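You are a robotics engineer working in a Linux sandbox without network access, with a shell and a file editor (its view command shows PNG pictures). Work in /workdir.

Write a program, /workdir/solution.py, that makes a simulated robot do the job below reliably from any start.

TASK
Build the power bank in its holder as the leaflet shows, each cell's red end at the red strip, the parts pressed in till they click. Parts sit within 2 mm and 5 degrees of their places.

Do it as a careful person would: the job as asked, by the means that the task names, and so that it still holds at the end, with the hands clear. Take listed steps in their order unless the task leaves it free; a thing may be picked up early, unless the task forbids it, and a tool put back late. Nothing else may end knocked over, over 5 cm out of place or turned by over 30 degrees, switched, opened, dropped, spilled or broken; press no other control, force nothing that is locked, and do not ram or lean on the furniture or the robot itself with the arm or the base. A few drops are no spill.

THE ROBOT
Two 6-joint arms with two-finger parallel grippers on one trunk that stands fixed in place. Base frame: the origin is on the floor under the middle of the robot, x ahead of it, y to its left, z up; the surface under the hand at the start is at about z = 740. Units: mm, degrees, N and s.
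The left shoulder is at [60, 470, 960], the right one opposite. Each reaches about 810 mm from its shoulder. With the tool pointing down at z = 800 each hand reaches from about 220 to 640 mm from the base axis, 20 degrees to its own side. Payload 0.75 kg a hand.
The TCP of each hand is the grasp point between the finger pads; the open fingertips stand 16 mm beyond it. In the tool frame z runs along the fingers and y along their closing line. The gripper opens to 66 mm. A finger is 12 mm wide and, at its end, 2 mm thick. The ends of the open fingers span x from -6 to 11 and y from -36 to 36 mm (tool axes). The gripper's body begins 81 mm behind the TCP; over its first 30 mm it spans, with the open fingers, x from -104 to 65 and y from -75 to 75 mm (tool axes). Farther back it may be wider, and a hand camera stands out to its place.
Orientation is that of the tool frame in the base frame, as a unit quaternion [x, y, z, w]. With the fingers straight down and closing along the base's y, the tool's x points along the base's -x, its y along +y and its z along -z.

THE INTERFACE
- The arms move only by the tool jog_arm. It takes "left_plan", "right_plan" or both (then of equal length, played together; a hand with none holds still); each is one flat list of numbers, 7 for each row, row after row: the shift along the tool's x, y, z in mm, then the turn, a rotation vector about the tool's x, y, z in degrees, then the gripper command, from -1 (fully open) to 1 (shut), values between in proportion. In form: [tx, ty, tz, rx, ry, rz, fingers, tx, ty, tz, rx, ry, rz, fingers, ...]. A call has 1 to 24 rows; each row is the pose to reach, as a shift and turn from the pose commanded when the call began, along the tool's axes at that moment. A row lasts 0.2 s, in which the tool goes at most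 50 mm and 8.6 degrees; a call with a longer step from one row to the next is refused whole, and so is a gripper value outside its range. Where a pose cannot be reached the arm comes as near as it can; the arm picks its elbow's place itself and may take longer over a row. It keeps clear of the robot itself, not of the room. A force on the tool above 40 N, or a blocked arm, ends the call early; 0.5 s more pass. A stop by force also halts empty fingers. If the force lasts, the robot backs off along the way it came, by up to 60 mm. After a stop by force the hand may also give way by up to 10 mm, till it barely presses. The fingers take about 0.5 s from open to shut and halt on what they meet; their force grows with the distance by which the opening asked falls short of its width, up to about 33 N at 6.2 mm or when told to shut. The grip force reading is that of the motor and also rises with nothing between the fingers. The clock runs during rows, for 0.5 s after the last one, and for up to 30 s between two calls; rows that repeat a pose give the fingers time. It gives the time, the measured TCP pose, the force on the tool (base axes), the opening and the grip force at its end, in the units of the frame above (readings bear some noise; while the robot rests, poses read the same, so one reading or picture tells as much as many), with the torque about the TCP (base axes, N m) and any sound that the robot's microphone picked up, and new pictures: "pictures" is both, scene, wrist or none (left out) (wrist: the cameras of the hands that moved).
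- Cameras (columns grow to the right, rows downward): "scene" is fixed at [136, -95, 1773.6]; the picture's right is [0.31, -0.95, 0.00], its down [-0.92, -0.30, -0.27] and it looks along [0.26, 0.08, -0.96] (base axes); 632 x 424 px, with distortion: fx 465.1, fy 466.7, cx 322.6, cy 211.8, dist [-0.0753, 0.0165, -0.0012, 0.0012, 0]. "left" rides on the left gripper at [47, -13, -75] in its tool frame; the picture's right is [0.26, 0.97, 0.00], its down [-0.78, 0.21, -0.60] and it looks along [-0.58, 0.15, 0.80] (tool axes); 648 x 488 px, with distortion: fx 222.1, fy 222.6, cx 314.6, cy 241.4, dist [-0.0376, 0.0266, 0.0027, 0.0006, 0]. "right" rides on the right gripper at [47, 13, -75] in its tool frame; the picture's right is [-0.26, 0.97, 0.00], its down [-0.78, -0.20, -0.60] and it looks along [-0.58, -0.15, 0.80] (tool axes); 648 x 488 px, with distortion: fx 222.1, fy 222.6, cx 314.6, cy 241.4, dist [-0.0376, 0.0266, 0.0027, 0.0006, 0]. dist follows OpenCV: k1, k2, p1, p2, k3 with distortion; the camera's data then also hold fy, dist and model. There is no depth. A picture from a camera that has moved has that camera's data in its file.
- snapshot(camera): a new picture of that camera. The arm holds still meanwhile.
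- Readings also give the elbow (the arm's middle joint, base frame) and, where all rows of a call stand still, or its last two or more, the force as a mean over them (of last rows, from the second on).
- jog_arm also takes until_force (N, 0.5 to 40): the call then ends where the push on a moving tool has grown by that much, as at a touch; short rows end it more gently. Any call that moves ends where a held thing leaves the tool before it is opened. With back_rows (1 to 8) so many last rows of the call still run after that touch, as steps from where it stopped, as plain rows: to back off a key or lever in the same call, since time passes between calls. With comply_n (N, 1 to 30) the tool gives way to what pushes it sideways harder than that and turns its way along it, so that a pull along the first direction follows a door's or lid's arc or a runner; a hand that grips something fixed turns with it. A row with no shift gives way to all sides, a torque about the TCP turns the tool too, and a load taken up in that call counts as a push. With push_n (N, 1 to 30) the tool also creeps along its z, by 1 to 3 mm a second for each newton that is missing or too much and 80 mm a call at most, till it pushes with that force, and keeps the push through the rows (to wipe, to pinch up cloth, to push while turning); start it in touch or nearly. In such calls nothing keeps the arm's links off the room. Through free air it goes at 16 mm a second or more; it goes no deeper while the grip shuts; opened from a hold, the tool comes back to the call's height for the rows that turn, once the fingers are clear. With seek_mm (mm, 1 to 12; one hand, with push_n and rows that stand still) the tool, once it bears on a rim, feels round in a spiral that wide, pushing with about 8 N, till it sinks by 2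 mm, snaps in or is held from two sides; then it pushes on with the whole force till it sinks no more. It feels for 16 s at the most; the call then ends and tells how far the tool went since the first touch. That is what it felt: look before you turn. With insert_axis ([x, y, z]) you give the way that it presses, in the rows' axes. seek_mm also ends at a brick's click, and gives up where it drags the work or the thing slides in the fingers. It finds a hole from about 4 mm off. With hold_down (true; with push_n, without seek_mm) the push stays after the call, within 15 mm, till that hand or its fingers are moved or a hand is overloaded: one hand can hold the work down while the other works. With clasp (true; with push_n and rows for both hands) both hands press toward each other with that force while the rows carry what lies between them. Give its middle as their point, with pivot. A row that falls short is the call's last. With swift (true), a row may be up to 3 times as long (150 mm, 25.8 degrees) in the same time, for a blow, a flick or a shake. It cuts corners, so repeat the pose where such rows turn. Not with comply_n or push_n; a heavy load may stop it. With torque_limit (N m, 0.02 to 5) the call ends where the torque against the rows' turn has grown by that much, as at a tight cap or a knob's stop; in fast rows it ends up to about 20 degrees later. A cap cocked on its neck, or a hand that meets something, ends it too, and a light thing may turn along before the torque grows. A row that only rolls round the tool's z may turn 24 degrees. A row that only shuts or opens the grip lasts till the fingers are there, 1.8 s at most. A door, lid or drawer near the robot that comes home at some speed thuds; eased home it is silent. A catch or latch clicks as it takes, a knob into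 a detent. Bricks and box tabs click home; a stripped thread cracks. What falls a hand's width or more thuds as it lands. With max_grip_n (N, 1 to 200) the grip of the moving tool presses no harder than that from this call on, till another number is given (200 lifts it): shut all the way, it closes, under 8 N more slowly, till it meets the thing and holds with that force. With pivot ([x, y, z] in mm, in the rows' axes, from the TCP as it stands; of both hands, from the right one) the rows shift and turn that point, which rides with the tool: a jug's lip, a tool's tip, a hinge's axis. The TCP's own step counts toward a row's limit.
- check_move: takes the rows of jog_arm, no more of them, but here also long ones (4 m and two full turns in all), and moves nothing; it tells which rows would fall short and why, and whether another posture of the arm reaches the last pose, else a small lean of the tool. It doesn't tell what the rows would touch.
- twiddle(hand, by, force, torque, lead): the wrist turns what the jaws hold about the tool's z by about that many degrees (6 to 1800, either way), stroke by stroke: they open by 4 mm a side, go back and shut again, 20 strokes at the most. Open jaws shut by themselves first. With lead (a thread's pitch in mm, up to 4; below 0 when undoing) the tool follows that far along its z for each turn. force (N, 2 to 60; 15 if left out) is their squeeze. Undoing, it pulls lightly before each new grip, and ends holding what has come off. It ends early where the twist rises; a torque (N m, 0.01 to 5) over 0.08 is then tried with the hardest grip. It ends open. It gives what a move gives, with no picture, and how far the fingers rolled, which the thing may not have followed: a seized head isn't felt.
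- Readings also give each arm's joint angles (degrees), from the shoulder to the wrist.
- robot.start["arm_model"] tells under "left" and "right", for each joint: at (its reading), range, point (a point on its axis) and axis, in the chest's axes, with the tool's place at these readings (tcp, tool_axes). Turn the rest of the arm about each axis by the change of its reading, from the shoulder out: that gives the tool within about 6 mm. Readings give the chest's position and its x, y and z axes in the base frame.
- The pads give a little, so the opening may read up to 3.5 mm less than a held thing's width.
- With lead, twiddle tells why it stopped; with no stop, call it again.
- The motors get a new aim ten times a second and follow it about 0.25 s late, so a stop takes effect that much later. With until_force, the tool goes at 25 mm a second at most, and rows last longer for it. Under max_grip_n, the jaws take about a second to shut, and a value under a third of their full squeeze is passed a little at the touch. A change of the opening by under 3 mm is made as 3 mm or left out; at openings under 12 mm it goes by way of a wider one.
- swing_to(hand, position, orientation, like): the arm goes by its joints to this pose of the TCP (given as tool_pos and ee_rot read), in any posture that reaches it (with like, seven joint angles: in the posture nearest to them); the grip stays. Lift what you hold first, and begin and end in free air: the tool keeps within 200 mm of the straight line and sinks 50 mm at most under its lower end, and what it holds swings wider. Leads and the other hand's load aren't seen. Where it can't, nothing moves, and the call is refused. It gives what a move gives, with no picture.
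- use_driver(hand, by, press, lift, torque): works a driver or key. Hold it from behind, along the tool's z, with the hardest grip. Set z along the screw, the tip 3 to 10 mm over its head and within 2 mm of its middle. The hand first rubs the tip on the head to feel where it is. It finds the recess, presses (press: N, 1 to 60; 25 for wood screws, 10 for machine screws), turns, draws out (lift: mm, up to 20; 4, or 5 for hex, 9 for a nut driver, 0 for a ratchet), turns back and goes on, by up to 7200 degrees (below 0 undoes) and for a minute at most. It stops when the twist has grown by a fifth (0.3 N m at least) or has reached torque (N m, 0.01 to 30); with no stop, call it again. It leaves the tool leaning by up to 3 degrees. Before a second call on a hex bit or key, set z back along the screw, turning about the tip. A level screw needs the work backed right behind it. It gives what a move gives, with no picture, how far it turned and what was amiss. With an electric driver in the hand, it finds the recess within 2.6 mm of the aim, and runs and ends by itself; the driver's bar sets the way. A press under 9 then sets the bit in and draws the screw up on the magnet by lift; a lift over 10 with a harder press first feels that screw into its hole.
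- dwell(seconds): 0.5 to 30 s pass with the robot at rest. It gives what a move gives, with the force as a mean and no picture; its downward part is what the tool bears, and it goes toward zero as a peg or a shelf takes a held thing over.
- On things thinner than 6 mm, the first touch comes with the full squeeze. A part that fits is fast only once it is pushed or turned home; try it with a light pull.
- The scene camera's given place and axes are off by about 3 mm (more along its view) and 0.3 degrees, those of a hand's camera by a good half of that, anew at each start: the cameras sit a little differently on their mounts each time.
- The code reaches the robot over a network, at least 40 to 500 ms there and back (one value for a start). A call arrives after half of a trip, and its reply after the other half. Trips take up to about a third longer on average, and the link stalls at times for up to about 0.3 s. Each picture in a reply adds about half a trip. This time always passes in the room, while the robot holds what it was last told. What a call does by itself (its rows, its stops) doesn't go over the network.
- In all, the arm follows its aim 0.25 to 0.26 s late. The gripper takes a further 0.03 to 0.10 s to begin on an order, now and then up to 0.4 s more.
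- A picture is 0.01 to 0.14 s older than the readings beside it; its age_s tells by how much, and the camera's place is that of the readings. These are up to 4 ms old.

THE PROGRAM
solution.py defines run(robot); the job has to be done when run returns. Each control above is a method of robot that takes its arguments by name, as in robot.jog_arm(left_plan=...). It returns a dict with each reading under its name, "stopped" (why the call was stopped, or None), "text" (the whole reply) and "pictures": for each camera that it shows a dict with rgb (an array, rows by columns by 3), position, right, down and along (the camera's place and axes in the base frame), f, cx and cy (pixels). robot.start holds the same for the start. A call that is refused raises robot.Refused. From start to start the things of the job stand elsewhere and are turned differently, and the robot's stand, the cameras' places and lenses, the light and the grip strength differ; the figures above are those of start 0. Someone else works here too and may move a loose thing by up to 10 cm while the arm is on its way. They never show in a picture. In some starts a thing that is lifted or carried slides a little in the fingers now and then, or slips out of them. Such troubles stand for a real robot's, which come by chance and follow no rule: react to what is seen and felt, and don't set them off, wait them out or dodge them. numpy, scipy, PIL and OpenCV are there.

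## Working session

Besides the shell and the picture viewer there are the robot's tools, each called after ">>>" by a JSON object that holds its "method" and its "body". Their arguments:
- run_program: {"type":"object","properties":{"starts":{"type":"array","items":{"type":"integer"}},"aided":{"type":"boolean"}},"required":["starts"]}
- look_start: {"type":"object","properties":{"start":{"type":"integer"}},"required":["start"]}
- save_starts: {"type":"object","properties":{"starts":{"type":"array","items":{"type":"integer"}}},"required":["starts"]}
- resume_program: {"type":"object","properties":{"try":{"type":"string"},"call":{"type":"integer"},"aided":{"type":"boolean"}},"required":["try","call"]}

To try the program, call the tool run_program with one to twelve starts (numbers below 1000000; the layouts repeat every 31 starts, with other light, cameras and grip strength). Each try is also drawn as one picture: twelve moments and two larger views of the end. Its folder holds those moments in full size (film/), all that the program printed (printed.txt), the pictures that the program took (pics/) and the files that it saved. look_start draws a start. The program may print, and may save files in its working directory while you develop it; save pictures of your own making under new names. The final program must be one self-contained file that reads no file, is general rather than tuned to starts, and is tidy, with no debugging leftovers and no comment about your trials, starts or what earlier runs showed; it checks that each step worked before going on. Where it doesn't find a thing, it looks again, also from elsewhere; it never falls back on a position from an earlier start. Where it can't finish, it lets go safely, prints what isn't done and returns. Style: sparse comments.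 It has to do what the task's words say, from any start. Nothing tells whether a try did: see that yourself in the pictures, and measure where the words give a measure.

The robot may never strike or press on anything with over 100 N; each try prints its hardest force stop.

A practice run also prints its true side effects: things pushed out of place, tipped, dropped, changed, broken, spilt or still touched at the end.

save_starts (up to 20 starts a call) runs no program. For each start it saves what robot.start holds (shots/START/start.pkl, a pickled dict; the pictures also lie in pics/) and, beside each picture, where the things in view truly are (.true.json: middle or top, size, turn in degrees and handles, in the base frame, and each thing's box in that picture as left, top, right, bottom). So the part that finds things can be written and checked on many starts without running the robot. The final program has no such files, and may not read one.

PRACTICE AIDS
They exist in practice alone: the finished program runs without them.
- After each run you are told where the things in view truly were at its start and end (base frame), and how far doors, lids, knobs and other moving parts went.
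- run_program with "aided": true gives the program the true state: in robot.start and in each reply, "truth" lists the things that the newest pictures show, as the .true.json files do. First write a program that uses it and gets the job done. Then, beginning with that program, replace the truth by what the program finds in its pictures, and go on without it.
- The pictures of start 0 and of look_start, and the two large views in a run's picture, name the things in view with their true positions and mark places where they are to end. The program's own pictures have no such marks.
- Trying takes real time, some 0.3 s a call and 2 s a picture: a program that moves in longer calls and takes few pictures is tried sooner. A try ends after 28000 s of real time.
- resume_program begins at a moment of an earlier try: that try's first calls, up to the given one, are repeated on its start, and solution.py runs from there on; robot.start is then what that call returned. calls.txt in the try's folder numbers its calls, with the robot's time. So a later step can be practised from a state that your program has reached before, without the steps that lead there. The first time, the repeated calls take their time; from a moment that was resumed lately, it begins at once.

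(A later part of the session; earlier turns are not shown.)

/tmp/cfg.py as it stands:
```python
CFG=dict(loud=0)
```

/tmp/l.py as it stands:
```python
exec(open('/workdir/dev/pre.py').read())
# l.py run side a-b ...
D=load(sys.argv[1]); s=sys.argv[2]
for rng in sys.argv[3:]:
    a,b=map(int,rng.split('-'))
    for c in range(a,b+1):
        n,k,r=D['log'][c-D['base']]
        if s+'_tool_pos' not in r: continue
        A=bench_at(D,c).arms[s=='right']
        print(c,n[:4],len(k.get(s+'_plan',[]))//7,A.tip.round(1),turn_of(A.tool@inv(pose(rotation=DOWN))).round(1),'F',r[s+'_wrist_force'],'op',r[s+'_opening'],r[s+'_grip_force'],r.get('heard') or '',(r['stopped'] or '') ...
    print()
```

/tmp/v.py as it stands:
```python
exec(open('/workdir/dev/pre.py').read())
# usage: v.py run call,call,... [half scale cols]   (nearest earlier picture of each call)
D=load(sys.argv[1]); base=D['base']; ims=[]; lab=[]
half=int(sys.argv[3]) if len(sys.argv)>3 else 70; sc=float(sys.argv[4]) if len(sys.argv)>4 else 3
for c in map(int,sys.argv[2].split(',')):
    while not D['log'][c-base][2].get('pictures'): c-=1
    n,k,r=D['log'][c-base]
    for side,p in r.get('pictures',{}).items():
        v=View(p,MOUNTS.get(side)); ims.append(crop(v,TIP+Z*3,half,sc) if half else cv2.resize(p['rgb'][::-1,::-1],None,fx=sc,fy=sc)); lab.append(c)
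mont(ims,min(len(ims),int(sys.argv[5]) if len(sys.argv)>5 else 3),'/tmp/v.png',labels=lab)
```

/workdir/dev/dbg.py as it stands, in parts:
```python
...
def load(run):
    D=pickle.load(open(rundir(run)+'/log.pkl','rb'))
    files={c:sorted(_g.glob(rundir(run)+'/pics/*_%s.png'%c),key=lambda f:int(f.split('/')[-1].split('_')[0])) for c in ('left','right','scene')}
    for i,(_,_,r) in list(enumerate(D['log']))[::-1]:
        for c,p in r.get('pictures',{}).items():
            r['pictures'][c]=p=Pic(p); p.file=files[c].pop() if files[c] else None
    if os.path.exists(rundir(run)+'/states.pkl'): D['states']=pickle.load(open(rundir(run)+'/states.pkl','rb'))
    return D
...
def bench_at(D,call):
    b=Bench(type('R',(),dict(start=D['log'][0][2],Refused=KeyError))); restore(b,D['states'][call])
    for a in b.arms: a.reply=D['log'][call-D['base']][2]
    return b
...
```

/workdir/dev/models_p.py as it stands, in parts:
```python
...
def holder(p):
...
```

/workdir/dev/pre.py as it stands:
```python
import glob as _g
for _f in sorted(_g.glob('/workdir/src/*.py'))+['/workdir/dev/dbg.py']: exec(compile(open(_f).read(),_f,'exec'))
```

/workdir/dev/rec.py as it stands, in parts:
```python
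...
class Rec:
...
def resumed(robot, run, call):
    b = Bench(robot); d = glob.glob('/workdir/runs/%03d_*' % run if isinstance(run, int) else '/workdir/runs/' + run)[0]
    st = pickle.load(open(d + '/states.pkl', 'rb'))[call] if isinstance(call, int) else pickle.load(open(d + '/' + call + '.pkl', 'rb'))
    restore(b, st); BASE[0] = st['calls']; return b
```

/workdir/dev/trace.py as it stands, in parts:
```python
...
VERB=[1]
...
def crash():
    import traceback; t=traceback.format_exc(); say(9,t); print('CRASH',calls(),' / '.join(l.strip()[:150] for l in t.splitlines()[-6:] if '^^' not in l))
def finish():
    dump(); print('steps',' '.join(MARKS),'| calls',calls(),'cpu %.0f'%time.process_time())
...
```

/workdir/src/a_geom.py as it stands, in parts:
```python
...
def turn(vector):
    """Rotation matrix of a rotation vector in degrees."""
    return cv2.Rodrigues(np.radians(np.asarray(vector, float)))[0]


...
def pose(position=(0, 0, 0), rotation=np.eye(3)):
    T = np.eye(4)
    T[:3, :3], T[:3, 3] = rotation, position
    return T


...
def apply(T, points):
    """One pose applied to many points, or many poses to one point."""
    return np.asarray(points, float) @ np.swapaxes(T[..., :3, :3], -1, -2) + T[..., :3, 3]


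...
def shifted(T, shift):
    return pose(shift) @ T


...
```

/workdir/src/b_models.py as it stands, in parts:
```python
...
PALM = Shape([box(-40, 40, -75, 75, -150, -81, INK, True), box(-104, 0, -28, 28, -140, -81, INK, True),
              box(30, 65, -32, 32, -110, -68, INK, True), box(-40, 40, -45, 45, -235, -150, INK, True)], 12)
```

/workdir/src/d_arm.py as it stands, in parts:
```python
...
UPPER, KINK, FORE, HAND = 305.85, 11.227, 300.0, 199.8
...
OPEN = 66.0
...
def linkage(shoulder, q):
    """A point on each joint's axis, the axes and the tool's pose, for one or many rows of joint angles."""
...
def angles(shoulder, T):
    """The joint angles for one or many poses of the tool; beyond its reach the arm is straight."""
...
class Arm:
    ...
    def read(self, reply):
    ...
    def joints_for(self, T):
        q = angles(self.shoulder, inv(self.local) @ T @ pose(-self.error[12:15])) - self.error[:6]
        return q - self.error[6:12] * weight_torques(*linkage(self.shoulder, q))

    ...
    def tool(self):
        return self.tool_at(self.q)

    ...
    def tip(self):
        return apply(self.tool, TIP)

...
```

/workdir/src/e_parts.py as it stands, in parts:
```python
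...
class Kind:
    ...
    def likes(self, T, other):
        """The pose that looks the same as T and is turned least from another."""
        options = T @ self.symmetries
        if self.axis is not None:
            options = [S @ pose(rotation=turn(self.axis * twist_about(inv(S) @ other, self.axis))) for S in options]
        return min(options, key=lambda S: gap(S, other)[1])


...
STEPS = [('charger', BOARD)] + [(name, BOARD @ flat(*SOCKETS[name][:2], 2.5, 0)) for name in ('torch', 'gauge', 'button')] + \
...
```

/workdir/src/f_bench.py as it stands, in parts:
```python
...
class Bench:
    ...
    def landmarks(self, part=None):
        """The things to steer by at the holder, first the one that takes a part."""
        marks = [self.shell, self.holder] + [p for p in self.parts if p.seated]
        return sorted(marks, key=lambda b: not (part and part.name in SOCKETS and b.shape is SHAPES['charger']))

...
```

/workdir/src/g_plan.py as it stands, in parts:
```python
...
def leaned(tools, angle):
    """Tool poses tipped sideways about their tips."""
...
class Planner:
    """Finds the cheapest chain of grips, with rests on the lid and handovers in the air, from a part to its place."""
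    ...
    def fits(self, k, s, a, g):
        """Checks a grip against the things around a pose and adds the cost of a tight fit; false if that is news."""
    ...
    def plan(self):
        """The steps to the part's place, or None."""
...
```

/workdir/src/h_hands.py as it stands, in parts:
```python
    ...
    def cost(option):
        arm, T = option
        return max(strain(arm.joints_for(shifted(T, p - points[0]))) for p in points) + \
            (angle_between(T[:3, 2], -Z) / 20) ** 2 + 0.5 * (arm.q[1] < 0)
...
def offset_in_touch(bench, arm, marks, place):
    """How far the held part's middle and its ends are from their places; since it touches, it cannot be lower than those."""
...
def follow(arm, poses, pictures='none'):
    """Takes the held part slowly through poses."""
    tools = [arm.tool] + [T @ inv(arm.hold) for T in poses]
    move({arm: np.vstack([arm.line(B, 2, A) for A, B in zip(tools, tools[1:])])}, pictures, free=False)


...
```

```bash
cd /workdir && sed -n '/DONE charger/,$p' runs/052_start6/trace.txt | grep -v "look\|refit\|picked\|STOCK\| bearing\|False 1 " | cut -c1-150 | sed 's/ends.*\] true/true/' | head -90
```

```text
98 DONE charger
109 EXAMINE torch True [ 457.  -207.8  752.8] z[ 0.26 -0.02 -0.97] h25 true [ 457 -202  751] t90 y28
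109 PLAN torch None
116 EXAMINE torch True [ 457.  -208.1  753. ] z[ 0.44 -0.89  0.06] h27 true [ 457 -202  751] t90 y28
116 PLAN torch pick:r/45@0 seat:r/42@0
124  hold d [-1.1  0.1  0.8] [-0.   5.4  0. ] sh 0.59 op 10.9 true [ 458 -202  787] t90 y28
124 PLAN torch seat:r/37@-0
126  hold d [ 0.  -0.1  1.3] [ 0.1 -6.5 -0. ] sh 0.70 op 10.6 true [ 565 -108  793] t9 y175
135  touch [-0.6  0.7  0.9] true [ 562 -110  770] t2 y176
141  load False 5 [-1.  -1.6 -6.5] [-12.0, -1.5, 37.7] 
152  touch [ 0.2 -1.8 -1.2] true [ 562 -113  770] t2 y179
158  load False 5 [0.8 1.1 2. ] [8.7, -0.4, 37.5] 
168  touch [ 0.6 -1.3  0.3] true [ 563 -112  770] t2 y180
173  load False 4 [ 0.  -0.1 -0.1] [-7.1, -5.2, 34.2] stopped in row 3 (right hand): the force on the tool passed its limit at 42 N (the readings are 
185  touch [2.6 1.8 2.6] true [ 564 -109  773] t3 y179
197  touch [-0.2 -0.1  0.3] true [ 561 -111  769] t2 y179
202  load False 4 [ 0.2  0.6 -0. ] [-4.3, -3.0, 31.9] stopped in row 3 (right hand): the force on the tool passed its limit at 40 N (the readings are 
214  touch [0.4 0.8 0.3] true [ 562 -110  770] t2 y180
220  load False 5 [-0.5  0.   0.1] [-0.6, -2.4, 39.2] 
228  touch [ 0.8 -0.4  0.3] true [ 562 -111  770] t2 y180
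233  load False 4 [-0.2  0.5 -0.2] [-9.8, -4.3, 33.0] stopped in row 3 (right hand): the force on the tool passed its limit at 42 N (the readings are 
234 SETBACK in seat the torch does not go in
237 PLAN torch rest:r/43@-0 pick:r/12@0 seat:r/12@0
241 SET DOWN
243 EXAMINE torch True [ 295.9 -240.3  741.7] z[0.   0.02 1.  ] h-61 true [ 295 -236  747] t0 y-152
243 PLAN torch pick:r/25@-0 seat:r/24@-0
253  hold d [ 0.5 -0.2 -0.8] [-0.2 -0.  -0.2] sh 0.91 op 10.9 true [ 297 -234  782] t0 y-153
253 PLAN torch seat:r/24@-1
254  hold d [-0.1 -0.1 -0.1] [-0.  -0.1 -0.1] sh 0.62 op 10.9 true [ 561 -110  795] t3 y-90
266  touch [ 0.5 -0.1  0.3] true [ 562 -111  769] t2 y-90
269  load True 2 [-1.2  0.2 -2.2] [7.0, 6.4, 12.5] 
273 DONE torch
278 EXAMINE gauge True [461.7  13.6 743.8] z[ 0.56 -0.83  0.03] h34 true [458  20 745] t90 y123
278 PLAN gauge pick:r/10@0L-10 rest:r/12@0 pick:r/54@0 seat:r/36@0
289  hold d [0.2 0.2 0.9] [ 0.7  0.8 -1.3] sh 0.82 op 25.7 true [458  18 778] t90 y79
289 PLAN gauge rest:r/11@-0 pick:r/54@0 seat:r/36@0
295 PLAN gauge pick:r/54@0 seat:r/36@0
303  hold d [ 0.7 -0.1 -1.1] [-0.2  0.5 -0.4] sh 0.79 op 24.8 true [349 -43 813] t90 y-104
303 PLAN gauge rest:r/35@-0 pick:r/12@0 seat:r/12@0
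309 PLAN gauge pick:r/12@0 seat:r/12@0
317  hold d [-0.1 -0.1 -0.5] [-0.3 -2.6 -0.3] sh 0.80 op 9.9 true [357 -49 817] t0 y133
317 PLAN gauge seat:r/15@1
319  hold d [-0.5 -0.   0.3] [-0.1 -3.3 -0.3] sh 0.90 op 9.9 true [ 537 -100  792] t3 y-90
330  touch [0.4 1.4 3.2] true [536 -97 772] t7 y-91
339  touch [1.4 0.  0.6] true [537 -98 770] t7 y-90
345  load False 5 [-0.3  0.3 -0.2] [0.0, -1.0, 33.5] 
357  touch [ 1.6 -0.3  0.5] true [537 -99 770] t7 y-90
363  load False 5 [-0.6  0.9  0.1] [16.1, 13.5, 33.7] 
372  touch [-1.2 -0.1  0.3] true [535 -98 770] t7 y-91
378  load False 5 [ 0.2 -0.1  0.2] [15.6, 15.2, 33.6] 
390  touch [1.2 2.4 3.1] true [537 -96 772] t7 y-91
399  touch [-1.1  0.   0.6] true [535 -98 770] t7 y-90
405  load False 5 [-0.   0.  -0.4] [6.8, 5.5, 32.8] 
415  touch [-0.8 -0.   0.4] true [535 -99 769] t6 y-90
421  load False 5 [-0.2 -0.  -0.2] [2.1, 3.0, 32.7] 
422 SETBACK in seat the gauge does not go in
425 PLAN gauge seat:r/19@1
426  hold d [-0.  -0.   0.2] [-0.1  0.2  0.1] sh 0.93 op 9.9 true [536 -98 793] t5 y-90
438  touch [-0.5 -0.   0.6] true [535 -99 769] t6 y-90
444  load False 5 [-0.2 -0.3  0.5] [0.5, 1.8, 34.1] 
456  touch [-0.6  0.1  0.5] true [536 -98 769] t4 y-90
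462  load True 5 [-0.2 -0.4 -2. ] [2.0, 2.4, 30.1] 
466 DONE gauge
467 EXAMINE button False [ 600.8 -347.9  748.2] z[-0.97  0.23  0.02] h-104 true [ 600 -340  750] t91 y72
470 EXAMINE button False [ 572.9 -139.9  767.3] z[-1.    0.03  0.04] h-92 true [ 600 -340  750] t90 y76
473 EXAMINE button False [ 603.4 -350.9  743.5] z[0.99 0.04 0.11] h92 true [ 600 -340  750] t90 y76
476 EXAMINE button True [ 292.3 -353.3  742.7] z[ 0.02 -0.99  0.11] h1 true [ 600 -340  750] t90 y76
476 PLAN button pick:r/42@0L-5 seat:r/42@0
477 SETBACK in pick the button is not where it was
482 EXAMINE button True [ 291.6 -321.7  747. ] z[0.07 0.09 0.99] h119 true [ 600 -340  750] t90 y76
482 PLAN button pick:r/18@0 seat:r/12@0
483 SETBACK in pick the button is not where it was
489 EXAMINE button True [ 290.1 -318.5  744. ] z[ 0.    1.   -0.04] h180 true [ 600 -340  750] t90 y76
489 PLAN button pick:r/34@0 seat:r/54@0
497 SETBACK in check_grip the button is not in the fingers as it should be
506 EXAMINE button True [ 600.9 -347.2  739.8] z[ 0.97 -0.25  0.02] h76 true [ 600 -340  750] t90 y76
506 PLAN button pick:r/15@0 rest:r/1@0 pick:r/54@0 seat:r/36@0
514 SETBACK in check_grip the button is not in the fingers as it should be
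522 EXAMINE button True [ 600.8 -344.9  745.1] z[ 0.97 -0.24 -0.02] h76 true [ 600 -336  750] t90 y76
522 PLAN button pick:r/35@0 seat:r/54@0
532  hold d [ 0.  -0.1 -1. ] [ 0.1 -1.2 -0.1] sh 0.53 op 7.6 true [ 600 -337  783] t90 y76
532 PLAN button seat:r/53@-0
534  hold d [-0.2  0.1  0.2] [-0.   0.4  0.1] sh 0.76 op 7.6 true [509 -99 793] t179 y-155
534 SETBACK in seat the shell is not seen
537 PLAN button seat:r/53@-0
538  hold d [ 0.1  0.  -0.2] [ 0.   0.2 -0. ] sh 0.74 op 7.6 true [509 -98 795] t179 y-154
550  touch [-7.9  6.9  0.3] true [512 -99 765] t175 y-156
559  touch [1.7 1.1 0.5] true [ 521 -105  765] t174 y-155
568  touch [ 0.1 -0.1  0.3] true [ 520 -107  765] t175 y-155
574  load False 5 [ 0.5  0.6 -3.7] [-5.2, -5.0, 38.5] 
```

```bash
cd /workdir && grep -l "seek_mm\|push_n" dev/* runs/*/calls.txt 2>/dev/null; ls runs/052_start3 | head -20; sed -n '303,346p' <(awk '{print}' /dev/null); awk '$1>=317 && $1<=346' runs/052_start6/trace.txt | cut -c1-170; python /tmp/v.py 052_start6 319,330,339,456 45 4 4
```

```text
dev/e1.py
calls.txt
film
film.png
log.pkl
pics
printed.txt
solution.py
states.pkl
trace.txt
317  hold d [-0.1 -0.1 -0.5] [-0.3 -2.6 -0.3] sh 0.80 op 9.9 true [357 -49 817] t0 y133
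317  picked
317 PLAN gauge seat:r/15@1
319  hold d [-0.5 -0.   0.3] [-0.1 -3.3 -0.3] sh 0.90 op 9.9 true [ 537 -100  792] t3 y-90
319  bearing True [1.1 0.9 1.2] sh 0.81 rel [ 0.6 -0.8 22. ] [-0.3  4.1  0.3] sh 0.89 true [ 537 -100  792] t3 y-90
320  bearing True [-0.2 -0.2 -0.1] sh 0.83 rel [ 1.2 -0.4 11.1] [ 0.2 -0.4 -0.1] sh 0.83 true [ 536 -100  781] t7 y-91
323  bearing True [ 0.7 -0.3  0.6] sh 0.85 rel [0.8 0.3 5.3] [ 0.  -0.5  0. ] sh 0.87 true [536 -99 775] t7 y-90
329  load False 1 [-0.1 -0.1  0.1] [2.5, 3.1, 10.1] 
330  bearing True [-1.1 -0.1 -0.5] sh 0.81 rel [0.4 1.4 3.2] [ 0.4 -0.6 -0.6] sh 0.88 true [536 -97 772] t7 y-91
330  touch [0.4 1.4 3.2] ends [0.4 1.5 3. ] [0.4 1.2 3.3] true [536 -97 772] t7 y-91
331  bearing True [ 0.1  0.  -0.2] sh 0.85 rel [0.6 0.7 5.1] [ 0.2 -0.8 -0.6] sh 0.88 true [536 -98 774] t7 y-91
335  bearing True [-0.2 -0.1  0.2] sh 0.82 rel [-0.6  0.5  5.3] [-0.1  0.9  0.1] sh 0.87 true [535 -98 774] t6 y-90
338  load False 1 [-0.5 -0.5 -2. ] [-2.0, -0.3, 9.6] 
339  bearing True [ 0.3 -0.5  0.1] sh 0.81 rel [1.4 0.  0.6] [ 0.  -0.9 -0.1] sh 0.88 true [537 -98 770] t7 y-90
339  touch [1.4 0.  0.6] ends [1.4 0.  0.4] [ 1.4 -0.   0.8] true [537 -98 770] t7 y-90
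345  load False 5 [-0.3  0.3 -0.2] [0.0, -1.0, 33.5] 
346  bearing True [-0.3  0.2 -0.5] sh 0.82 rel [2.2 0.6 7.5] [ 0.  -0.9  0.3] sh 0.92 true [538 -98 777] t8 y-90
```

View /tmp/v.png

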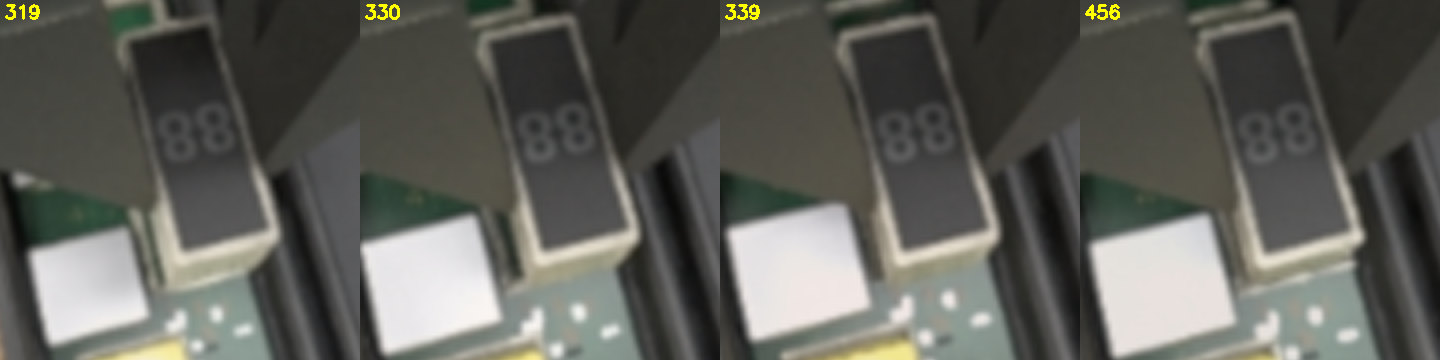

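```bash
cd /workdir && grep -n "seek_mm\|push_n" dev/e1.py; awk '$1>=44 && $1<=62' runs/052_start3/trace.txt | cut -c1-170; sed -n 45,56p runs/052_start3/calls.txt | cut -c1-150
cat > dev/x.py <<'EOF'
def run(robot):
    robot=Rec(robot); VERB[0]=2; LOUD[0]=2
    try:
        b=resumed(robot,*CFG['st']); arm=next(a for a in b.arms if a.held); part=arm.held; marks=b.landmarks(part)
        place=part.kind.likes(b.shell.T@dict(STEPS)[part.name],arm.tool@arm.hold)
        follow(arm,[shifted(place,Z*0.5+CFG.get('off',(0,0,0)))],'wrist'); offset_in_touch(b,arm,marks,place)
        g=1-2*np.clip(arm.grip/OPEN,0,1)
        r=robot.jog_arm(**{arm.side+'_plan':[0,0,0,0,0,0,g]*3},push_n=CFG.get('push',25),seek_mm=CFG.get('seek',4),insert_axis=(arm.tool[:3,:3].T@-Z).tolist(),pictures='wrist')
        print(r['text'][:400],r['stopped'],r.get('heard'),r['t']); print({k:v for k,v in r.items() if k not in robot.start and k!='truth'})
        arm.read(r); offset_in_touch(b,arm,marks,place)
    except Exception: crash()
    finally: finish()
EOF
./mk x "st=('052_start3',50)"
```

```text
29:    r=R.play([(R.cp,R.cR)],hold=9,push_n=20,pictures='wrist'); print(r['text'])
44  hold d [ 0. -0. -0.] [ 0.2 -1.2 -0. ] sh 0.84 op 33.7 true [ 609 -315  794] t1 y-89
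44  picked
44 PLAN charger seat:r/17@0
45  hold d [-0.1  0.   0.1] [0.9 0.1 0.4] sh 0.84 op 33.7 true [ 537 -102  791] t0 y-90
45  bearing True [ 0.2  0.  -0.1] sh 0.85 rel [ 1.7  3.7 28.4] [ 0.8  0.9 -0. ] sh 0.79 true [ 537 -102  791] t0 y-90
46  bearing True [ 0.2  0.7 -0.1] sh 0.80 rel [-0.9 -2.3  6.5] [-0.3  0.2  0.1] sh 0.74 true [ 534 -109  769] t1 y-90
50  bearing True [ 0.2 -0.2  0.1] sh 0.80 rel [-0.6  0.   3.7] [ 0.5  0.1 -0.7] sh 0.74 true [ 534 -107  766] t2 y-91
53  load False 1 [ 1.1  0.9 -0.1] [-11.3, -8.4, 8.3] 
54  bearing True [-0.9 -0.5 -0. ] sh 0.79 rel [0.4 0.1 1. ] [ 0.6  0.1 -0.2] sh 0.73 true [ 536 -106  764] t2 y-90
54  touch [0.4 0.1 1. ] ends [0.4 0.3 1. ] [ 0.4 -0.   0.9] true [ 536 -106  764] t2 y-90
60  load False 5 [-1.1 -0.9 -1.7] [-8.6, -5.4, 31.0] 
61  bearing True [ 0.3  0.3 -0.2] sh 0.77 rel [0.3 0.5 5.5] [ 2.5  0.6 -0.3] sh 0.75 true [ 536 -106  768] t5 y-90
45 199.7 s jog_arm
46 202.4 s jog_arm
47 204.5 s jog_arm
48 206.0 s jog_arm
49 207.4 s jog_arm
50 208.0 s snapshot
51 210.3 s jog_arm
52 211.8 s jog_arm
53 213.0 s jog_arm
54 213.4 s snapshot
55 215.2 s jog_arm
56 216.7 s jog_arm
```

>>> {"method": "resume_program", "body": {"try": "052_start3", "call": 50, "aided": true}}

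```text
start 3: the program ran to its end; ended at 228 s after 2 calls; force stops 0; side effects: pb board is still touched; picture: runs/053_start3/film.png
truly, at the start (base frame, mm): red contact strip middle [628.0, 200.0, 754.0], turned -90.0 degrees; white contact strip middle [582.0, 200.0, 754.0], turned -90.0 degrees; protection board middle [628.0, -230.0, 754.0], turned -85.0 degrees; round cell middle [408.0, 280.0, 755.0], turned 79.0 degrees; round cell middle [321.0, 249.0, 749.0], turned 86.0 degrees; round cell middle [320.0, 136.0, 749.0], turned 176.0 degrees; round cell middle [503.0, 254.0, 755.0], turned -90.0 degrees; round cell middle [444.0, 185.0, 755.0], turned -65.0 degrees; round cell middle [502.0, 89.0, 749.0], turned -67.0 degrees; charger board middle [609.0, -315.0, 759.0], turned -89.0 degrees; charge gauge middle [644.0, -74.0, 745.0], turned -68.0 degrees; power button middle [645.0, -171.0, 744.0], turned 98.0 degrees; torch module middle [421.0, -223.0, 745.0], turned -37.0 degrees; upper shell middle [375.0, -78.0, 767.0], turned -98.0 degrees; parts board middle [375.0, -78.0, 756.0], turned -96.0 degrees; lower shell middle [535.0, -35.0, 762.0], turned -90.0 degrees
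truly, at the end (base frame, mm): red contact strip middle [628.0, 200.0, 754.0], turned -90.0 degrees; white contact strip middle [582.0, 200.0, 754.0], turned -90.0 degrees; protection board middle [628.0, -230.0, 754.0], turned -85.0 degrees; round cell middle [408.0, 280.0, 755.0], turned 79.0 degrees; round cell middle [321.0, 249.0, 749.0], turned 86.0 degrees; round cell middle [320.0, 136.0, 749.0], turned 176.0 degrees; round cell middle [503.0, 254.0, 755.0], turned -90.0 degrees; round cell middle [444.0, 185.0, 755.0], turned -65.0 degrees; round cell middle [502.0, 89.0, 749.0], turned -67.0 degrees; charger board middle [536.0, -105.0, 764.0], turned -89.0 degrees; charge gauge middle [644.0, -74.0, 745.0], turned -68.0 degrees; torch module middle [421.0, -223.0, 745.0], turned -37.0 degrees; upper shell middle [375.0, -78.0, 767.0], turned -98.0 degrees; lower shell middle [535.0, -35.0, 762.0], turned -90.0 degrees; parts board middle [560.0, -272.0, 747.0], turned -85.0 degrees; parts board middle [375.0, -78.0, 756.0], turned -96.0 degrees
51  bearing True [-0.1  0.5 -0. ] sh 0.79 rel [-0.4 -0.2  2.1] [ 0.8  0.5 -0.7] sh 0.73 true [ 534 -107  765] t2 y-91
51  touch [-0.4 -0.2  2.1] ends [-0.4  0.2  2.4] [-0.4 -0.6  1.8] true [ 534 -107  765] t2 y-91
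t: 228.1
left_tool_pos: [388.9, 470.6, 993.5]
left_ee_rot: [0.95, 0.3, 0.083, 0.025]
left_wrist_force: [0.1, -0.6, 0.1]
left_mean force: [0.42, -0.05, -0.03]
left_ft_torque: [-0.03, -0.01, -0.03]
left_opening: 66.1
left_grip_force: 0.1
left_joint angles: [0.0, -10.4, 0.0, 115.0, -0.2, 65.5, -144.9]
left_elbow: [64.0, 470.0, 1266.0]
right_tool_pos: [534.1, -117.8, 778.4]
right_ee_rot: [0.639, 0.756 None None 228.1
{'left_mean force': [0.42, -0.05, -0.03], 'right_mean force': [-4.05, -3.79, 10.66], "right joints allow a turn about the tool's z of": [70.0, -280.0], 'the right tool went since the first touch': [0.3, 0.6, -1.0]}
52  bearing True [-1.2 -1.1  0.3] sh 0.78 rel [0.3 0.8 0.6] [ 2.  -0.1  1.1] sh 0.71 true [ 536 -105  764] t2 y-89
52  touch [0.3 0.8 0.6] ends [0.3 0.1 0.6] [0.3 1.4 0.7] true [ 536 -105  764] t2 y-89
steps  | calls 52 cpu 1
```

```bash
cd /workdir && python - <<'EOF'
exec(open('/workdir/dev/pre.py').read())
D=load('052_start6'); last=None
for c in range(455,560):
    r=D['log'][c][2]
    t=[(x['centre'],x['tilt'],x['yaw']) for x in r.get('truth',[]) if x['name']=='charger board']
    if r.get('pictures') and t and t!=last or r.get('heard'): print(c,t,r.get('heard'))
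    if t: last=t
EOF
python /tmp/l.py 052_start6 right 460-467 42-45;  python /tmp/v.py 052_start6 456,467,473,506,522,41 0 .6 3
```

```text
461 [([535.0, -107.0, 762.0], 0, -90.0)] snap
467 [([583.0, -328.0, 767.0], 12, -122.0)] None
468 [([562.0, -347.0, 828.0], 38, 179.0)] None
469 [([571.0, -318.0, 833.0], 21, -94.0)] None
470 [([549.0, -141.0, 794.0], 13, -70.0)] None
471 [([526.0, -140.0, 845.0], 28, -142.0)] None
472 [([535.0, -123.0, 848.0], 21, -73.0)] None
473 [([582.0, -342.0, 774.0], 8, -90.0)] pop
474 [([558.0, -358.0, 823.0], 30, -130.0)] None
475 [([575.0, -322.0, 825.0], 22, -78.0)] None
476 [([287.0, -315.0, 783.0], 16, -101.0)] None
477 [([290.0, -285.0, 747.0], 0, -107.0)] None
460 jog_ 3 [ 538.2 -104.1  766.2] [-27.3   0.3 177.3] F [4.7, 5.4, 31.2] op 9.9 33.0  
461 jog_ 3 [ 537.5 -104.6  765.3] [-27.1   0.8 177.4] F [2.0, 2.4, 30.1] op 10.2 33.0 snap 
462 jog_ 2 [ 538.6 -104.1  765.1] [-27.1  -0.3 177.2] F [3.8, 5.1, 7.0] op 9.9 32.8  
463 jog_ 3 [ 538.4 -103.4  765.3] [-27.2  -0.6 177.2] F [-0.3, 1.2, 5.8] op 14.2 0.0  
464 jog_ 8 [ 539.8 -104.1  776.5] [-26.5   0.5 177.6] F [0.6, 1.3, -7.1] op 14.2 0.0  
465 swin 0 [ 540.  -104.   776.9] [-26.5   0.4 177.6] F [1.3, 1.0, -6.7] op 14.2 0.0  
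466 jog_ 8 [ 541.9 -105.1  796.5] [-27.2   0.5 177.6] F [1.3, 1.6, -7.4] op 14.2 0.0  
467 jog_ 13 [ 590.5 -328.1  767.5] [-21.1  11.7 146.2] F [-1.5, 0.0, 2.4] op 13.9 0.0  

42 jog_ 3 [ 593.5 -320.8  761.1] [ 14.7  13.6 -87.2] F [3.0, 0.3, 4.4] op 42.9 0.0  
43 jog_ 5 [ 593.6 -321.5  757.9] [ 14.4  13.4 -87.5] F [-7.9, -0.9, 2.9] op 42.9 0.0  
44 jog_ 3 [ 592.8 -322.5  758.1] [ 14.1  13.8 -87.4] F [-6.0, -0.6, 0.5] op 0.0 25.3  stopped in row 3 (right hand): the held 
45 jog_ 3 [ 594.2 -322.9  757.9] [ 14.4  13.5 -87.5] F [8.6, 1.2, 0.8] op 48.5 0.0  
```

View /tmp/v.png

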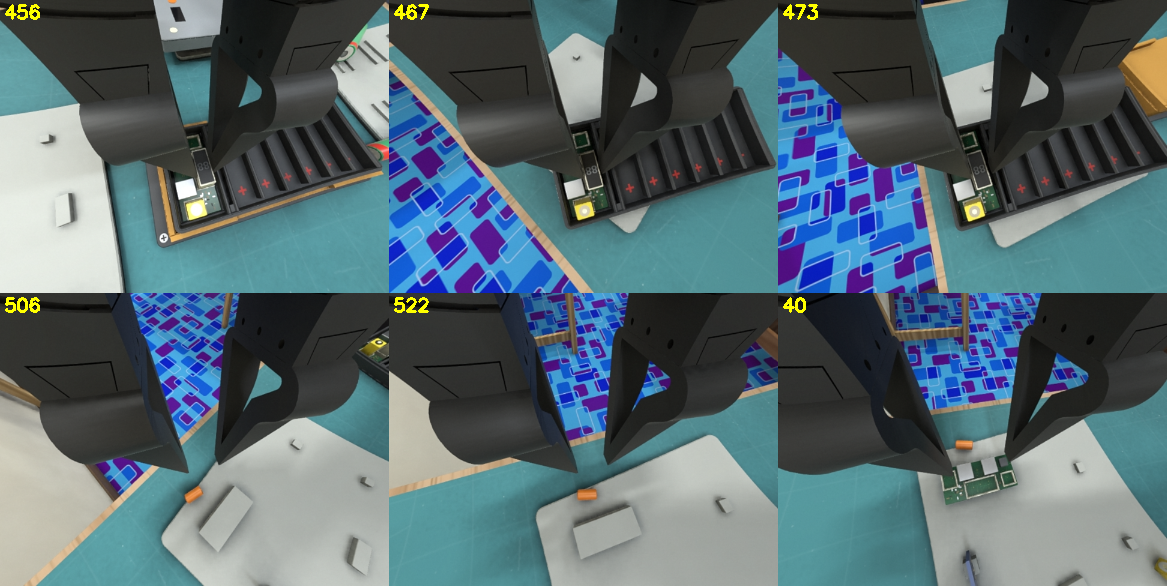

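```bash
cd /workdir && for s in 0 5 8; do grep "EXAMINE torch\|PLAN torch" runs/052_start$s/trace.txt | cut -c1-150; done; cat > /tmp/p1.py <<'EOF'
exec(open('/workdir/dev/pre.py').read())
D=load(sys.argv[1]); b=bench_at(D,int(sys.argv[2])); name=sys.argv[3]
part=next(p for p in b.parts if p.name==name and not p.seated)
print('holder',b.holder.T[:3,3],'part',part.middle,part.T[:3,:3].T.round(2).tolist(),'foot',part.foot)
P=Planner(b,part,b.shell.T@dict(STEPS)[name]); c0=P.cost.copy()
t=time.time(); s=P.plan(); print(s and [(x.what,x.arm.side) for x in s],time.time()-t)
for k in (0,1):
    for s_,a,g in sorted(np.argwhere(np.isfinite(c0[k])).tolist(),key=lambda i:c0[k][tuple(i)])[:int(sys.argv[4])]:
        T=leaned(P.poses[k,s_]@P.grips[g],P.leans[s_,a,g]*(k==0)); P.fits(k,s_,a,g)
        print(k,s_,'LR'[a],g,'%.1f -> %.1f'%(c0[k,s_,a,g],P.cost[k,s_,a,g]),'z',T[:3,2].round(2),'y',T[:3,1].round(2),b.arms[a].joints_for(T).round())
print('rests finite',np.isfinite(P.cost[2:]).sum())
EOF
python /tmp/p1.py 052_start0 84 torch 5;  python /tmp/p1.py 052_start5 126 torch 5;  python /tmp/p1.py 052_start8 95 torch 5
```

```text
72 EXAMINE torch True [625.3 -95.  747.9] z[ 0.06  0.14 -0.99] h95 true [ 627 -104  745] t90 y94
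72 PLAN torch None
74 EXAMINE torch True [625.5 -95.3 751.1] z[ 0.08  0.2  -0.98] h95 true [ 627 -104  745] t90 y94
74 PLAN torch None
81 EXAMINE torch True [625.  -94.5 751. ] z[ 0.07  0.15 -0.99] h95 true [ 627 -104  745] t90 y94
81 PLAN torch None
104 EXAMINE torch True [564.4 -55.6 742.6] z[0.9  0.43 0.02] h83 true [570 -53 745] t90 y115
104 PLAN torch None
114 EXAMINE torch True [563.8 -53.5 747.9] z[ 0.15 -0.11 -0.98] h115 true [570 -53 745] t90 y115
114 PLAN torch None
123 EXAMINE torch True [565.7 -55.4 744.9] z[0.91 0.41 0.01] h108 true [570 -53 745] t90 y115
123 PLAN torch None
84 EXAMINE torch True [ 640.1 -114.7  749.5] z[ 0.15 -0.04 -0.99] h41 true [ 640 -108  745] t90 y40
84 PLAN torch None
88 EXAMINE torch True [ 642.1 -115.6  752. ] z[ 0.12  0.03 -0.99] h40 true [ 640 -108  745] t90 y40
88 PLAN torch None
92 EXAMINE torch True [ 642.2 -118.3  751.7] z[ 0.04  0.15 -0.99] h40 true [ 640 -108  745] t90 y40
92 PLAN torch None
holder [483.13 -77.19 740.  ] part [625.03 -94.54 750.96] [[-0.08, 0.99, 0.15], [0.99, 0.07, 0.08], [0.07, 0.15, -0.99]] foot 743.0808069220136
None 0.00038909912109375
1 0 R 38 0.4 -> 0.4 z [ 0.21  0.   -0.98] y [ 0.01 -1.    0.  ] [  37.   44.   76.   -7.   51. -134.]
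1 1 R 59 0.4 -> 0.4 z [ 0.21  0.   -0.98] y [ 0.01 -1.    0.  ] [  37.   44.   76.   -7.   51. -134.]
1 0 R 19 0.4 -> 0.4 z [ 0.  0. -1.] y [1.   0.01 0.  ] [ 33.  51.  62.   2.  68. 127.]
1 1 R 18 0.4 -> 0.4 z [ 0.  0. -1.] y [1.   0.01 0.  ] [ 33.  51.  62.   2.  68. 127.]
1 0 R 57 0.4 -> 0.4 z [ 0.  0. -1.] y [-0.01  1.    0.  ] [33. 52. 60.  2. 69. 37.]
rests finite 9226
holder [480.1  63.  740. ] part [565.65 -55.39 744.93] [[-0.03, 0.08, -1.0], [-0.41, 0.91, 0.09], [0.91, 0.41, 0.01]] foot 739.3681869945021
None 0.0004322528839111328
1 1 R 4 2.8 -> 2.8 z [ 0.    0.59 -0.81] y [ 1. -0.  0.] [ 36.  57.  59.  41.  47. 106.]
1 0 R 25 2.8 -> 2.8 z [ 0.    0.59 -0.81] y [ 1. -0.  0.] [ 36.  57.  59.  41.  47. 106.]
1 0 R 42 2.8 -> 2.8 z [ 0.59 -0.   -0.81] y [-0. -1.  0.] [  55.   58.   57.  -38.   49. -100.]
1 1 R 63 2.8 -> 2.8 z [ 0.59 -0.   -0.81] y [-0. -1.  0.] [  55.   58.   57.  -38.   49. -100.]
1 0 R 23 3.1 -> 3.1 z [ 0.    0.41 -0.91] y [ 1. -0.  0.] [ 39.  61.  46.  23.  57. 123.]
rests finite 8926
holder [538.43 -42.05 740.  ] part [ 642.19 -118.27  751.67] [[0.76, 0.64, 0.12], [0.65, -0.76, -0.09], [0.04, 0.15, -0.99]] foot 743.8519662314453
None 0.0003352165222167969
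1 0 R 40 1.2 -> 1.2 z [ 0.41 -0.   -0.91] y [-0.01 -1.    0.  ] [  41.   52.   64.  -21.   46. -126.]
1 1 R 61 1.2 -> 1.2 z [ 0.41 -0.   -0.91] y [-0.01 -1.    0.  ] [  41.   52.   64.  -21.   46. -126.]
1 1 R 2 1.5 -> 1.5 z [ 0.    0.41 -0.91] y [ 1.   -0.01  0.  ] [ 28.  57.  53.  25.  59. 108.]
1 0 R 23 1.5 -> 1.5 z [ 0.    0.41 -0.91] y [ 1.   -0.01  0.  ] [ 28.  57.  53.  25.  59. 108.]
1 0 R 38 2.2 -> 2.2 z [ 0.21 -0.   -0.98] y [-0.01 -1.    0.  ] [  38.   59.   47.   -8.   63. -139.]
rests finite 9326
```

```bash
cd /workdir && awk '$1>=503 && $1<=532' runs/052_start6/trace.txt | grep -v STOCK | cut -c1-170; python /tmp/l.py 052_start6 right 509-514 527-531; python /tmp/v.py 052_start6 507,508,523,524 70 3 4
```

```text
503  look [ 0.41  0.23 -0.88] 191
505  look [ 0.08 -0.25 -0.97] 188
506  look [ 0.04  0.05 -1.  ] 134
506 EXAMINE button True [ 600.9 -347.2  739.8] z[ 0.97 -0.25  0.02] h76 true [ 600 -340  750] t90 y76
506 PLAN button pick:r/15@0 rest:r/1@0 pick:r/54@0 seat:r/36@0
507  refit [ 0.9 -1.6  0.4] [-0. -0.  1.] sc 1.30 sh 0.92 [ 601.8 -348.9  740.2] z[-0.97  0.24 -0.03] h-103 true [ 600 -340  750] t90 y76
508  refit [0.2 1.2 3.1] [ 0. -0. -0.] sc 1.31 sh 0.91 [ 602.  -347.6  743.3] z[-0.97  0.24 -0.03] h-104 true [ 600 -340  750] t90 y76
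514 SETBACK in check_grip the button is not in the fingers as it should be
520  look [ 0.47  0.26 -0.85] 190
521  look [ 0.05 -0.25 -0.97] 192
522  look [ 0.03  0.05 -1.  ] 126
522 EXAMINE button True [ 600.8 -344.9  745.1] z[ 0.97 -0.24 -0.02] h76 true [ 600 -336  750] t90 y76
522 PLAN button pick:r/35@0 seat:r/54@0
525  refit [ 2.2  3.4 -1.7] [-0. -1. -0.] sc 1.18 sh 0.75 [ 603.1 -341.5  743.5] z[-0.97  0.24  0.  ] h76 true [ 600 -336  750] t90 y76
526  refit [-0.6 -0.5  0.2] [-0.  0.  1.] sc 1.30 sh 0.87 [ 602.5 -342.1  743.7] z[-0.97  0.23  0.  ] h77 true [ 600 -336  750] t90 y76
532  hold d [ 0.  -0.1 -1. ] [ 0.1 -1.2 -0.1] sh 0.53 op 7.6 true [ 600 -337  783] t90 y76
532  picked
532 PLAN button seat:r/53@-0
509 jog_ 4 [ 602.9 -346.5  751.8] [ 15.3  -3.6 -13.5] F [3.6, 1.2, 1.4] op 18.2 0.1  
510 jog_ 3 [ 601.3 -348.3  749.1] [ 14.7  -3.6 -13.3] F [1.6, -0.7, 1.2] op 18.2 0.1  
511 jog_ 5 [ 605.  -347.9  750.9] [ 14.9  -4.2 -13.6] F [-10.8, -1.2, 2.9] op 18.2 0.0  
512 jog_ 3 [ 602.9 -347.6  748.6] [ 15.   -3.9 -13.6] F [2.7, 1.3, 2.0] op 18.2 0.1  
513 jog_ 3 [ 602.4 -348.4  748.5] [ 14.8  -3.8 -13.5] F [-9.9, -0.4, 3.2] op 18.2 0.0  
514 jog_ 3 [ 603.  -349.   748.4] [ 14.7  -3.9 -13.3] F [-13.5, -2.1, 2.7] op 0.0 25.7  

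527 jog_ 6 [ 602.8 -341.3  751.1] [-51.4   6.4 159.2] F [-8.4, -2.6, 4.5] op 18.2 0.1  
528 jog_ 3 [ 601.7 -340.3  749.4] [-51.3   6.  159.5] F [7.6, 3.2, -2.2] op 18.2 0.0  
529 jog_ 5 [ 600.3 -341.   744.4] [-51.1   5.8 159.2] F [-3.7, -2.1, 7.3] op 17.8 0.1  
530 jog_ 3 [ 602.1 -342.2  744. ] [-51.3   6.3 158.9] F [-8.0, -2.4, 5.5] op 18.2 0.0  
531 jog_ 3 [ 603.8 -342.   744.6] [-51.9   6.3 158.8] F [-3.6, -0.4, 4.1] op 7.6 32.7  
```

View /tmp/v.png

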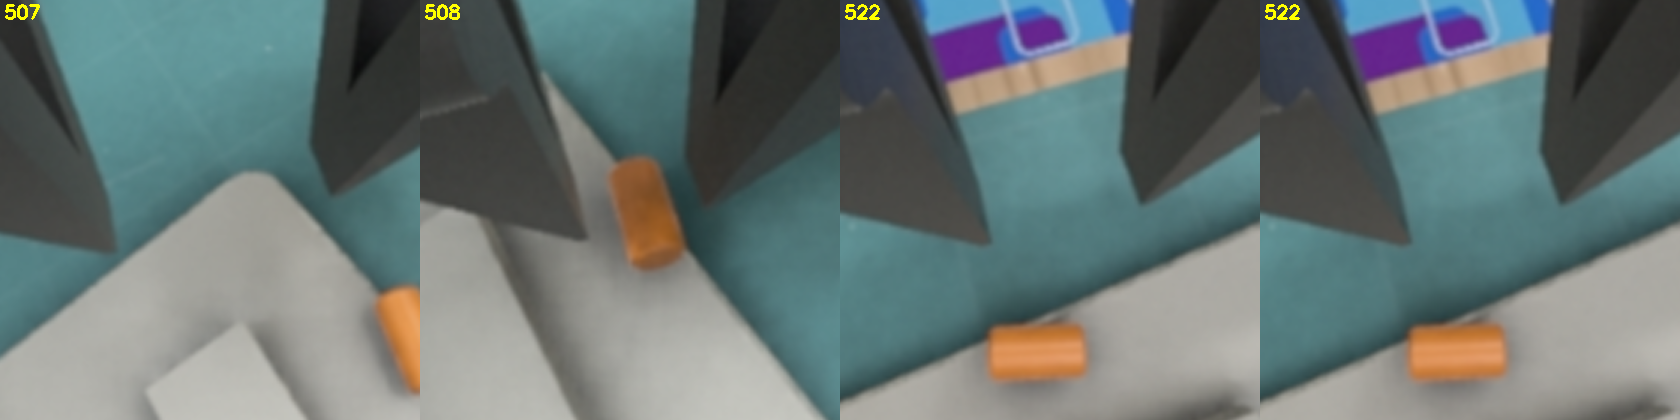

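```bash
cd /workdir && python - <<'EOF'
exec(open('/workdir/dev/pre.py').read())
for run,cs in (('052_start1',(384,385,386,387,390,391)),('052_start6',(629,630,631))):
    D=load(run)
    for c in cs:
        n,k,r=D['log'][c]; A=bench_at(D,c).arms[1]
        print(c,n,len(k.get('right_plan',[]))//7,A.q.round(),A.tip.round(),{k:v for k,v in r.items() if 'reach' in k})
D=load('052_start1'); n,k,r=D['log'][386]; A=bench_at(D,385).arms[1]; T0=linkage(A.shoulder,A.aim)[2]
for x in np.reshape(k['right_plan'],(-1,7)): T=T0@pose(x[:3],turn(x[3:6])); print(angles(A.shoulder,T).round(),T[:3,3].round())
print(D['log'][0][2]['arm_model']['right'])
EOF
```

```text
384 jog_arm 8 [ 46.  45.  78. -57.  36. -97.] [ 570. -101.  810.] {}
385 swing_to 0 [ 46.  45.  78. -57.  36. -96.] [ 567. -102.  809.] {}
386 jog_arm 15 [ 76.  50.  67. -48.  73. -59.] [336.   4. 810.] {'right hand out of reach, approached as far as the arm can': "row 12 (row 12: the arm would meet the robot's body; short by 32.0 mm and 3.0 degrees)"}
387 swing_to 0 [ 76.  50.  67. -48.  73. -59.] [336.   4. 810.] {}
390 jog_arm 10 [ 76.  54.  68. -39.  85. -34.] [301. -59. 767.] {}
391 jog_arm 11 [ 76.  56.  68. -39.  83. -33.] [300. -60. 745.] {}
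629 swing_to 0 [ 51.  52.  61. -48.  67.  99.] [ 542. -108.  828.] {}
630 jog_arm 14 [ 75.  35. 108. -49.  64. 137.] [ 305. -150.  784.] {}
631 jog_arm 17 [ 76.  38. 108. -52.  64. 141.] [ 304. -152.  768.] {'right hand out of reach, approached as far as the arm can': "row 7 (row 7: the arm would meet the robot's body; short by 6.0 mm and 1.0 degrees)"}
[ 46.  43.  78. -57.  36. -96.] [556. -95. 849.]
[ 48.  40.  78. -57.  38. -94.] [545. -86. 874.]
[ 50.  38.  77. -56.  41. -91.] [532. -71. 897.]
[ 53.  37.  77. -55.  44. -88.] [513. -58. 911.]
[ 56.  36.  76. -54.  48. -84.] [490. -44. 920.]
[ 60.  36.  75. -53.  52. -79.] [464. -30. 924.]
[ 63.  39.  74. -52.  57. -75.] [436. -18. 904.]
[ 67.  41.  72. -51.  61. -71.] [407.  -7. 895.]
[ 70.  43.  70. -50.  66. -66.] [379.   3. 880.]
[ 73.  46.  68. -49.  70. -62.] [351.  10. 860.]
[ 76.  50.  66. -48.  73. -59.] [326.  14. 838.]
[ 79.  53.  64. -47.  76. -56.] [304.  15. 816.]
[ 80.  57.  63. -47.  78. -54.] [288.  12. 789.]
[ 80.  57.  63. -47.  78. -54.] [288.  12. 789.]
[ 80.  57.  63. -47.  78. -54.] [288.  12. 789.]
{'at': [53.72, 25.31, 0.0, 59.26, 0.05, 96.77, 53.32], 'range': [[-175.0, 175.0], [-104.0, 70.0], [0.0, 0.0], [2.0, 178.0], [-175.0, 175.0], [-105.0, 126.0], [-175.0, 175.0]], 'point': [[60.0, -470.0, -48.1], [60.0, -470.0, 0.0], [60.0, -470.0, 0.0], [167.7, -323.2, 245.7], [285.6, -162.7, 264.6], [344.5, -82.4, 274.1], [342.9, -84.4, 169.4]], 'axis': [[0.0, 0.0, 1.0], [-0.8062, 0.5917, 0.0], [0.0, 0.0, 0.0], [-0.8062, 0.5917, 0.0], [0.589, 0.8026, 0.0945], [-0.8062, 0.5916, 0.0008], [-0.0145, -0.0184, -0.9997]], 'slides': [False, False, False, False, False, False, False], 'tcp': [341.6, -86.1, 74.4], 'tool_axes': [[-0.9999, -0.0061, 0.0139], [-0.0064, 0.9998, -0.0183], [-0.0137, -0.0184, -0.9997]]}
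```

```bash
cd /workdir && python - <<'EOF'
exec(open('/workdir/dev/pre.py').read())
for run,c in (('052_start1',386),('052_start6',631)):
    D=load(run); n,k,r=D['log'][c]; A=bench_at(D,c-1).arms[1]; T0=linkage(A.shoulder,A.aim)[2]
    for i,x in list(enumerate(np.reshape(k['right_plan'],(-1,7))))[4:13]:
        T=T0@pose(x[:3],turn(x[3:6])); P=linkage(A.shoulder,angles(A.shoulder,T))[0]; pp=apply(T,PALM.points)
        print(i+1,'tcp',T[:3,3].round(),'elbow',P[2].round(),'wrist',P[3].round(),'palm min x',pp[pp[:,0].argmin()].round())
# accepted extremes over all logs
import glob
pts=[]
for d in sorted(glob.glob('/workdir/runs/0[2-5]*')):
    if not os.path.exists(d+'/log.pkl'): continue
    try: L=pickle.load(open(d+'/log.pkl','rb'))['log']
    except Exception: continue
    for n,k,r in L:
        for s in ('left','right'):
            if s+'_tool_pos' in r:
                T=pose(r[s+'_tool_pos'],Rotation.from_quat(r[s+'_ee_rot']).as_matrix()); pts.append(apply(T,-Z*HAND))
pts=np.array(pts); pts[:,1]=abs(pts[:,1])
for y in range(0,500,40):
    p=pts[(pts[:,1]>=y)&(pts[:,1]<y+40)]
    if len(p): print(y,p[p[:,0].argmin()].round())
EOF
```

```text
5 tcp [490. -44. 920.] elbow [ 185. -282. 1166.] wrist [ 339.  -52. 1052.] palm min x [ 283.  -90. 1038.]
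6 tcp [464. -30. 924.] elbow [ 174. -275. 1166.] wrist [ 315.  -34. 1057.] palm min x [ 256.  -69. 1043.]
7 tcp [436. -18. 904.] elbow [ 166. -261. 1157.] wrist [ 291.  -14. 1041.] palm min x [ 230.  -45. 1029.]
8 tcp [407.  -7. 895.] elbow [ 155. -249. 1149.] wrist [ 264.    5. 1034.] palm min x [ 202.  -23. 1022.]
9 tcp [379.   3. 880.] elbow [ 144. -236. 1139.] wrist [ 238.   23. 1020.] palm min x [ 174.   -3. 1009.]
10 tcp [351.  10. 860.] elbow [ 134. -223. 1125.] wrist [ 212.   38. 1001.] palm min x [147.  16. 991.]
11 tcp [326.  14. 838.] elbow [ 124. -211. 1109.] wrist [188.  51. 979.] palm min x [122.  32. 969.]
12 tcp [304.  15. 816.] elbow [ 115. -200. 1093.] wrist [168.  61. 954.] palm min x [101.  43. 945.]
13 tcp [288.  12. 789.] elbow [ 108. -190. 1074.] wrist [152.  67. 925.] palm min x [ 85.  51. 916.]
5 tcp [ 286. -152.  783.] elbow [ 115. -247. 1162.] wrist [157. -78. 917.] palm min x [ 89. -91. 911.]
6 tcp [ 285. -152.  780.] elbow [ 115. -244. 1159.] wrist [156. -78. 913.] palm min x [ 87. -91. 906.]
7 tcp [ 285. -152.  777.] elbow [ 115. -242. 1156.] wrist [154. -78. 908.] palm min x [ 86. -91. 901.]
8 tcp [ 284. -152.  774.] elbow [ 115. -240. 1154.] wrist [153. -78. 904.] palm min x [ 85. -90. 896.]
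9 tcp [ 284. -152.  771.] elbow [ 114. -237. 1151.] wrist [152. -77. 900.] palm min x [ 83. -90. 892.]
10 tcp [ 284. -153.  768.] elbow [ 114. -235. 1149.] wrist [150. -77. 896.] palm min x [ 82. -90. 888.]
11 tcp [ 284. -153.  766.] elbow [ 114. -234. 1147.] wrist [149. -77. 893.] palm min x [ 81. -90. 884.]
12 tcp [ 283. -153.  764.] elbow [ 113. -232. 1144.] wrist [148. -77. 890.] palm min x [ 80. -90. 881.]
13 tcp [ 283. -153.  762.] elbow [ 113. -231. 1143.] wrist [147. -77. 887.] palm min x [ 79. -90. 878.]
0 [198.  21. 985.]
40 [ 139.   75. 1058.]
80 [149.  89. 921.]
120 [226. 157. 985.]
160 [ 262.  162. 1073.]
200 [ 260.  210. 1004.]
240 [ 201.  255. 1039.]
280 [210. 281. 983.]
320 [ 195.  334. 1037.]
360 [ 283.  371. 1001.]
400 [ 253.  416. 1232.]
440 [291. 452. 965.]
480 [283. 483. 993.]
```

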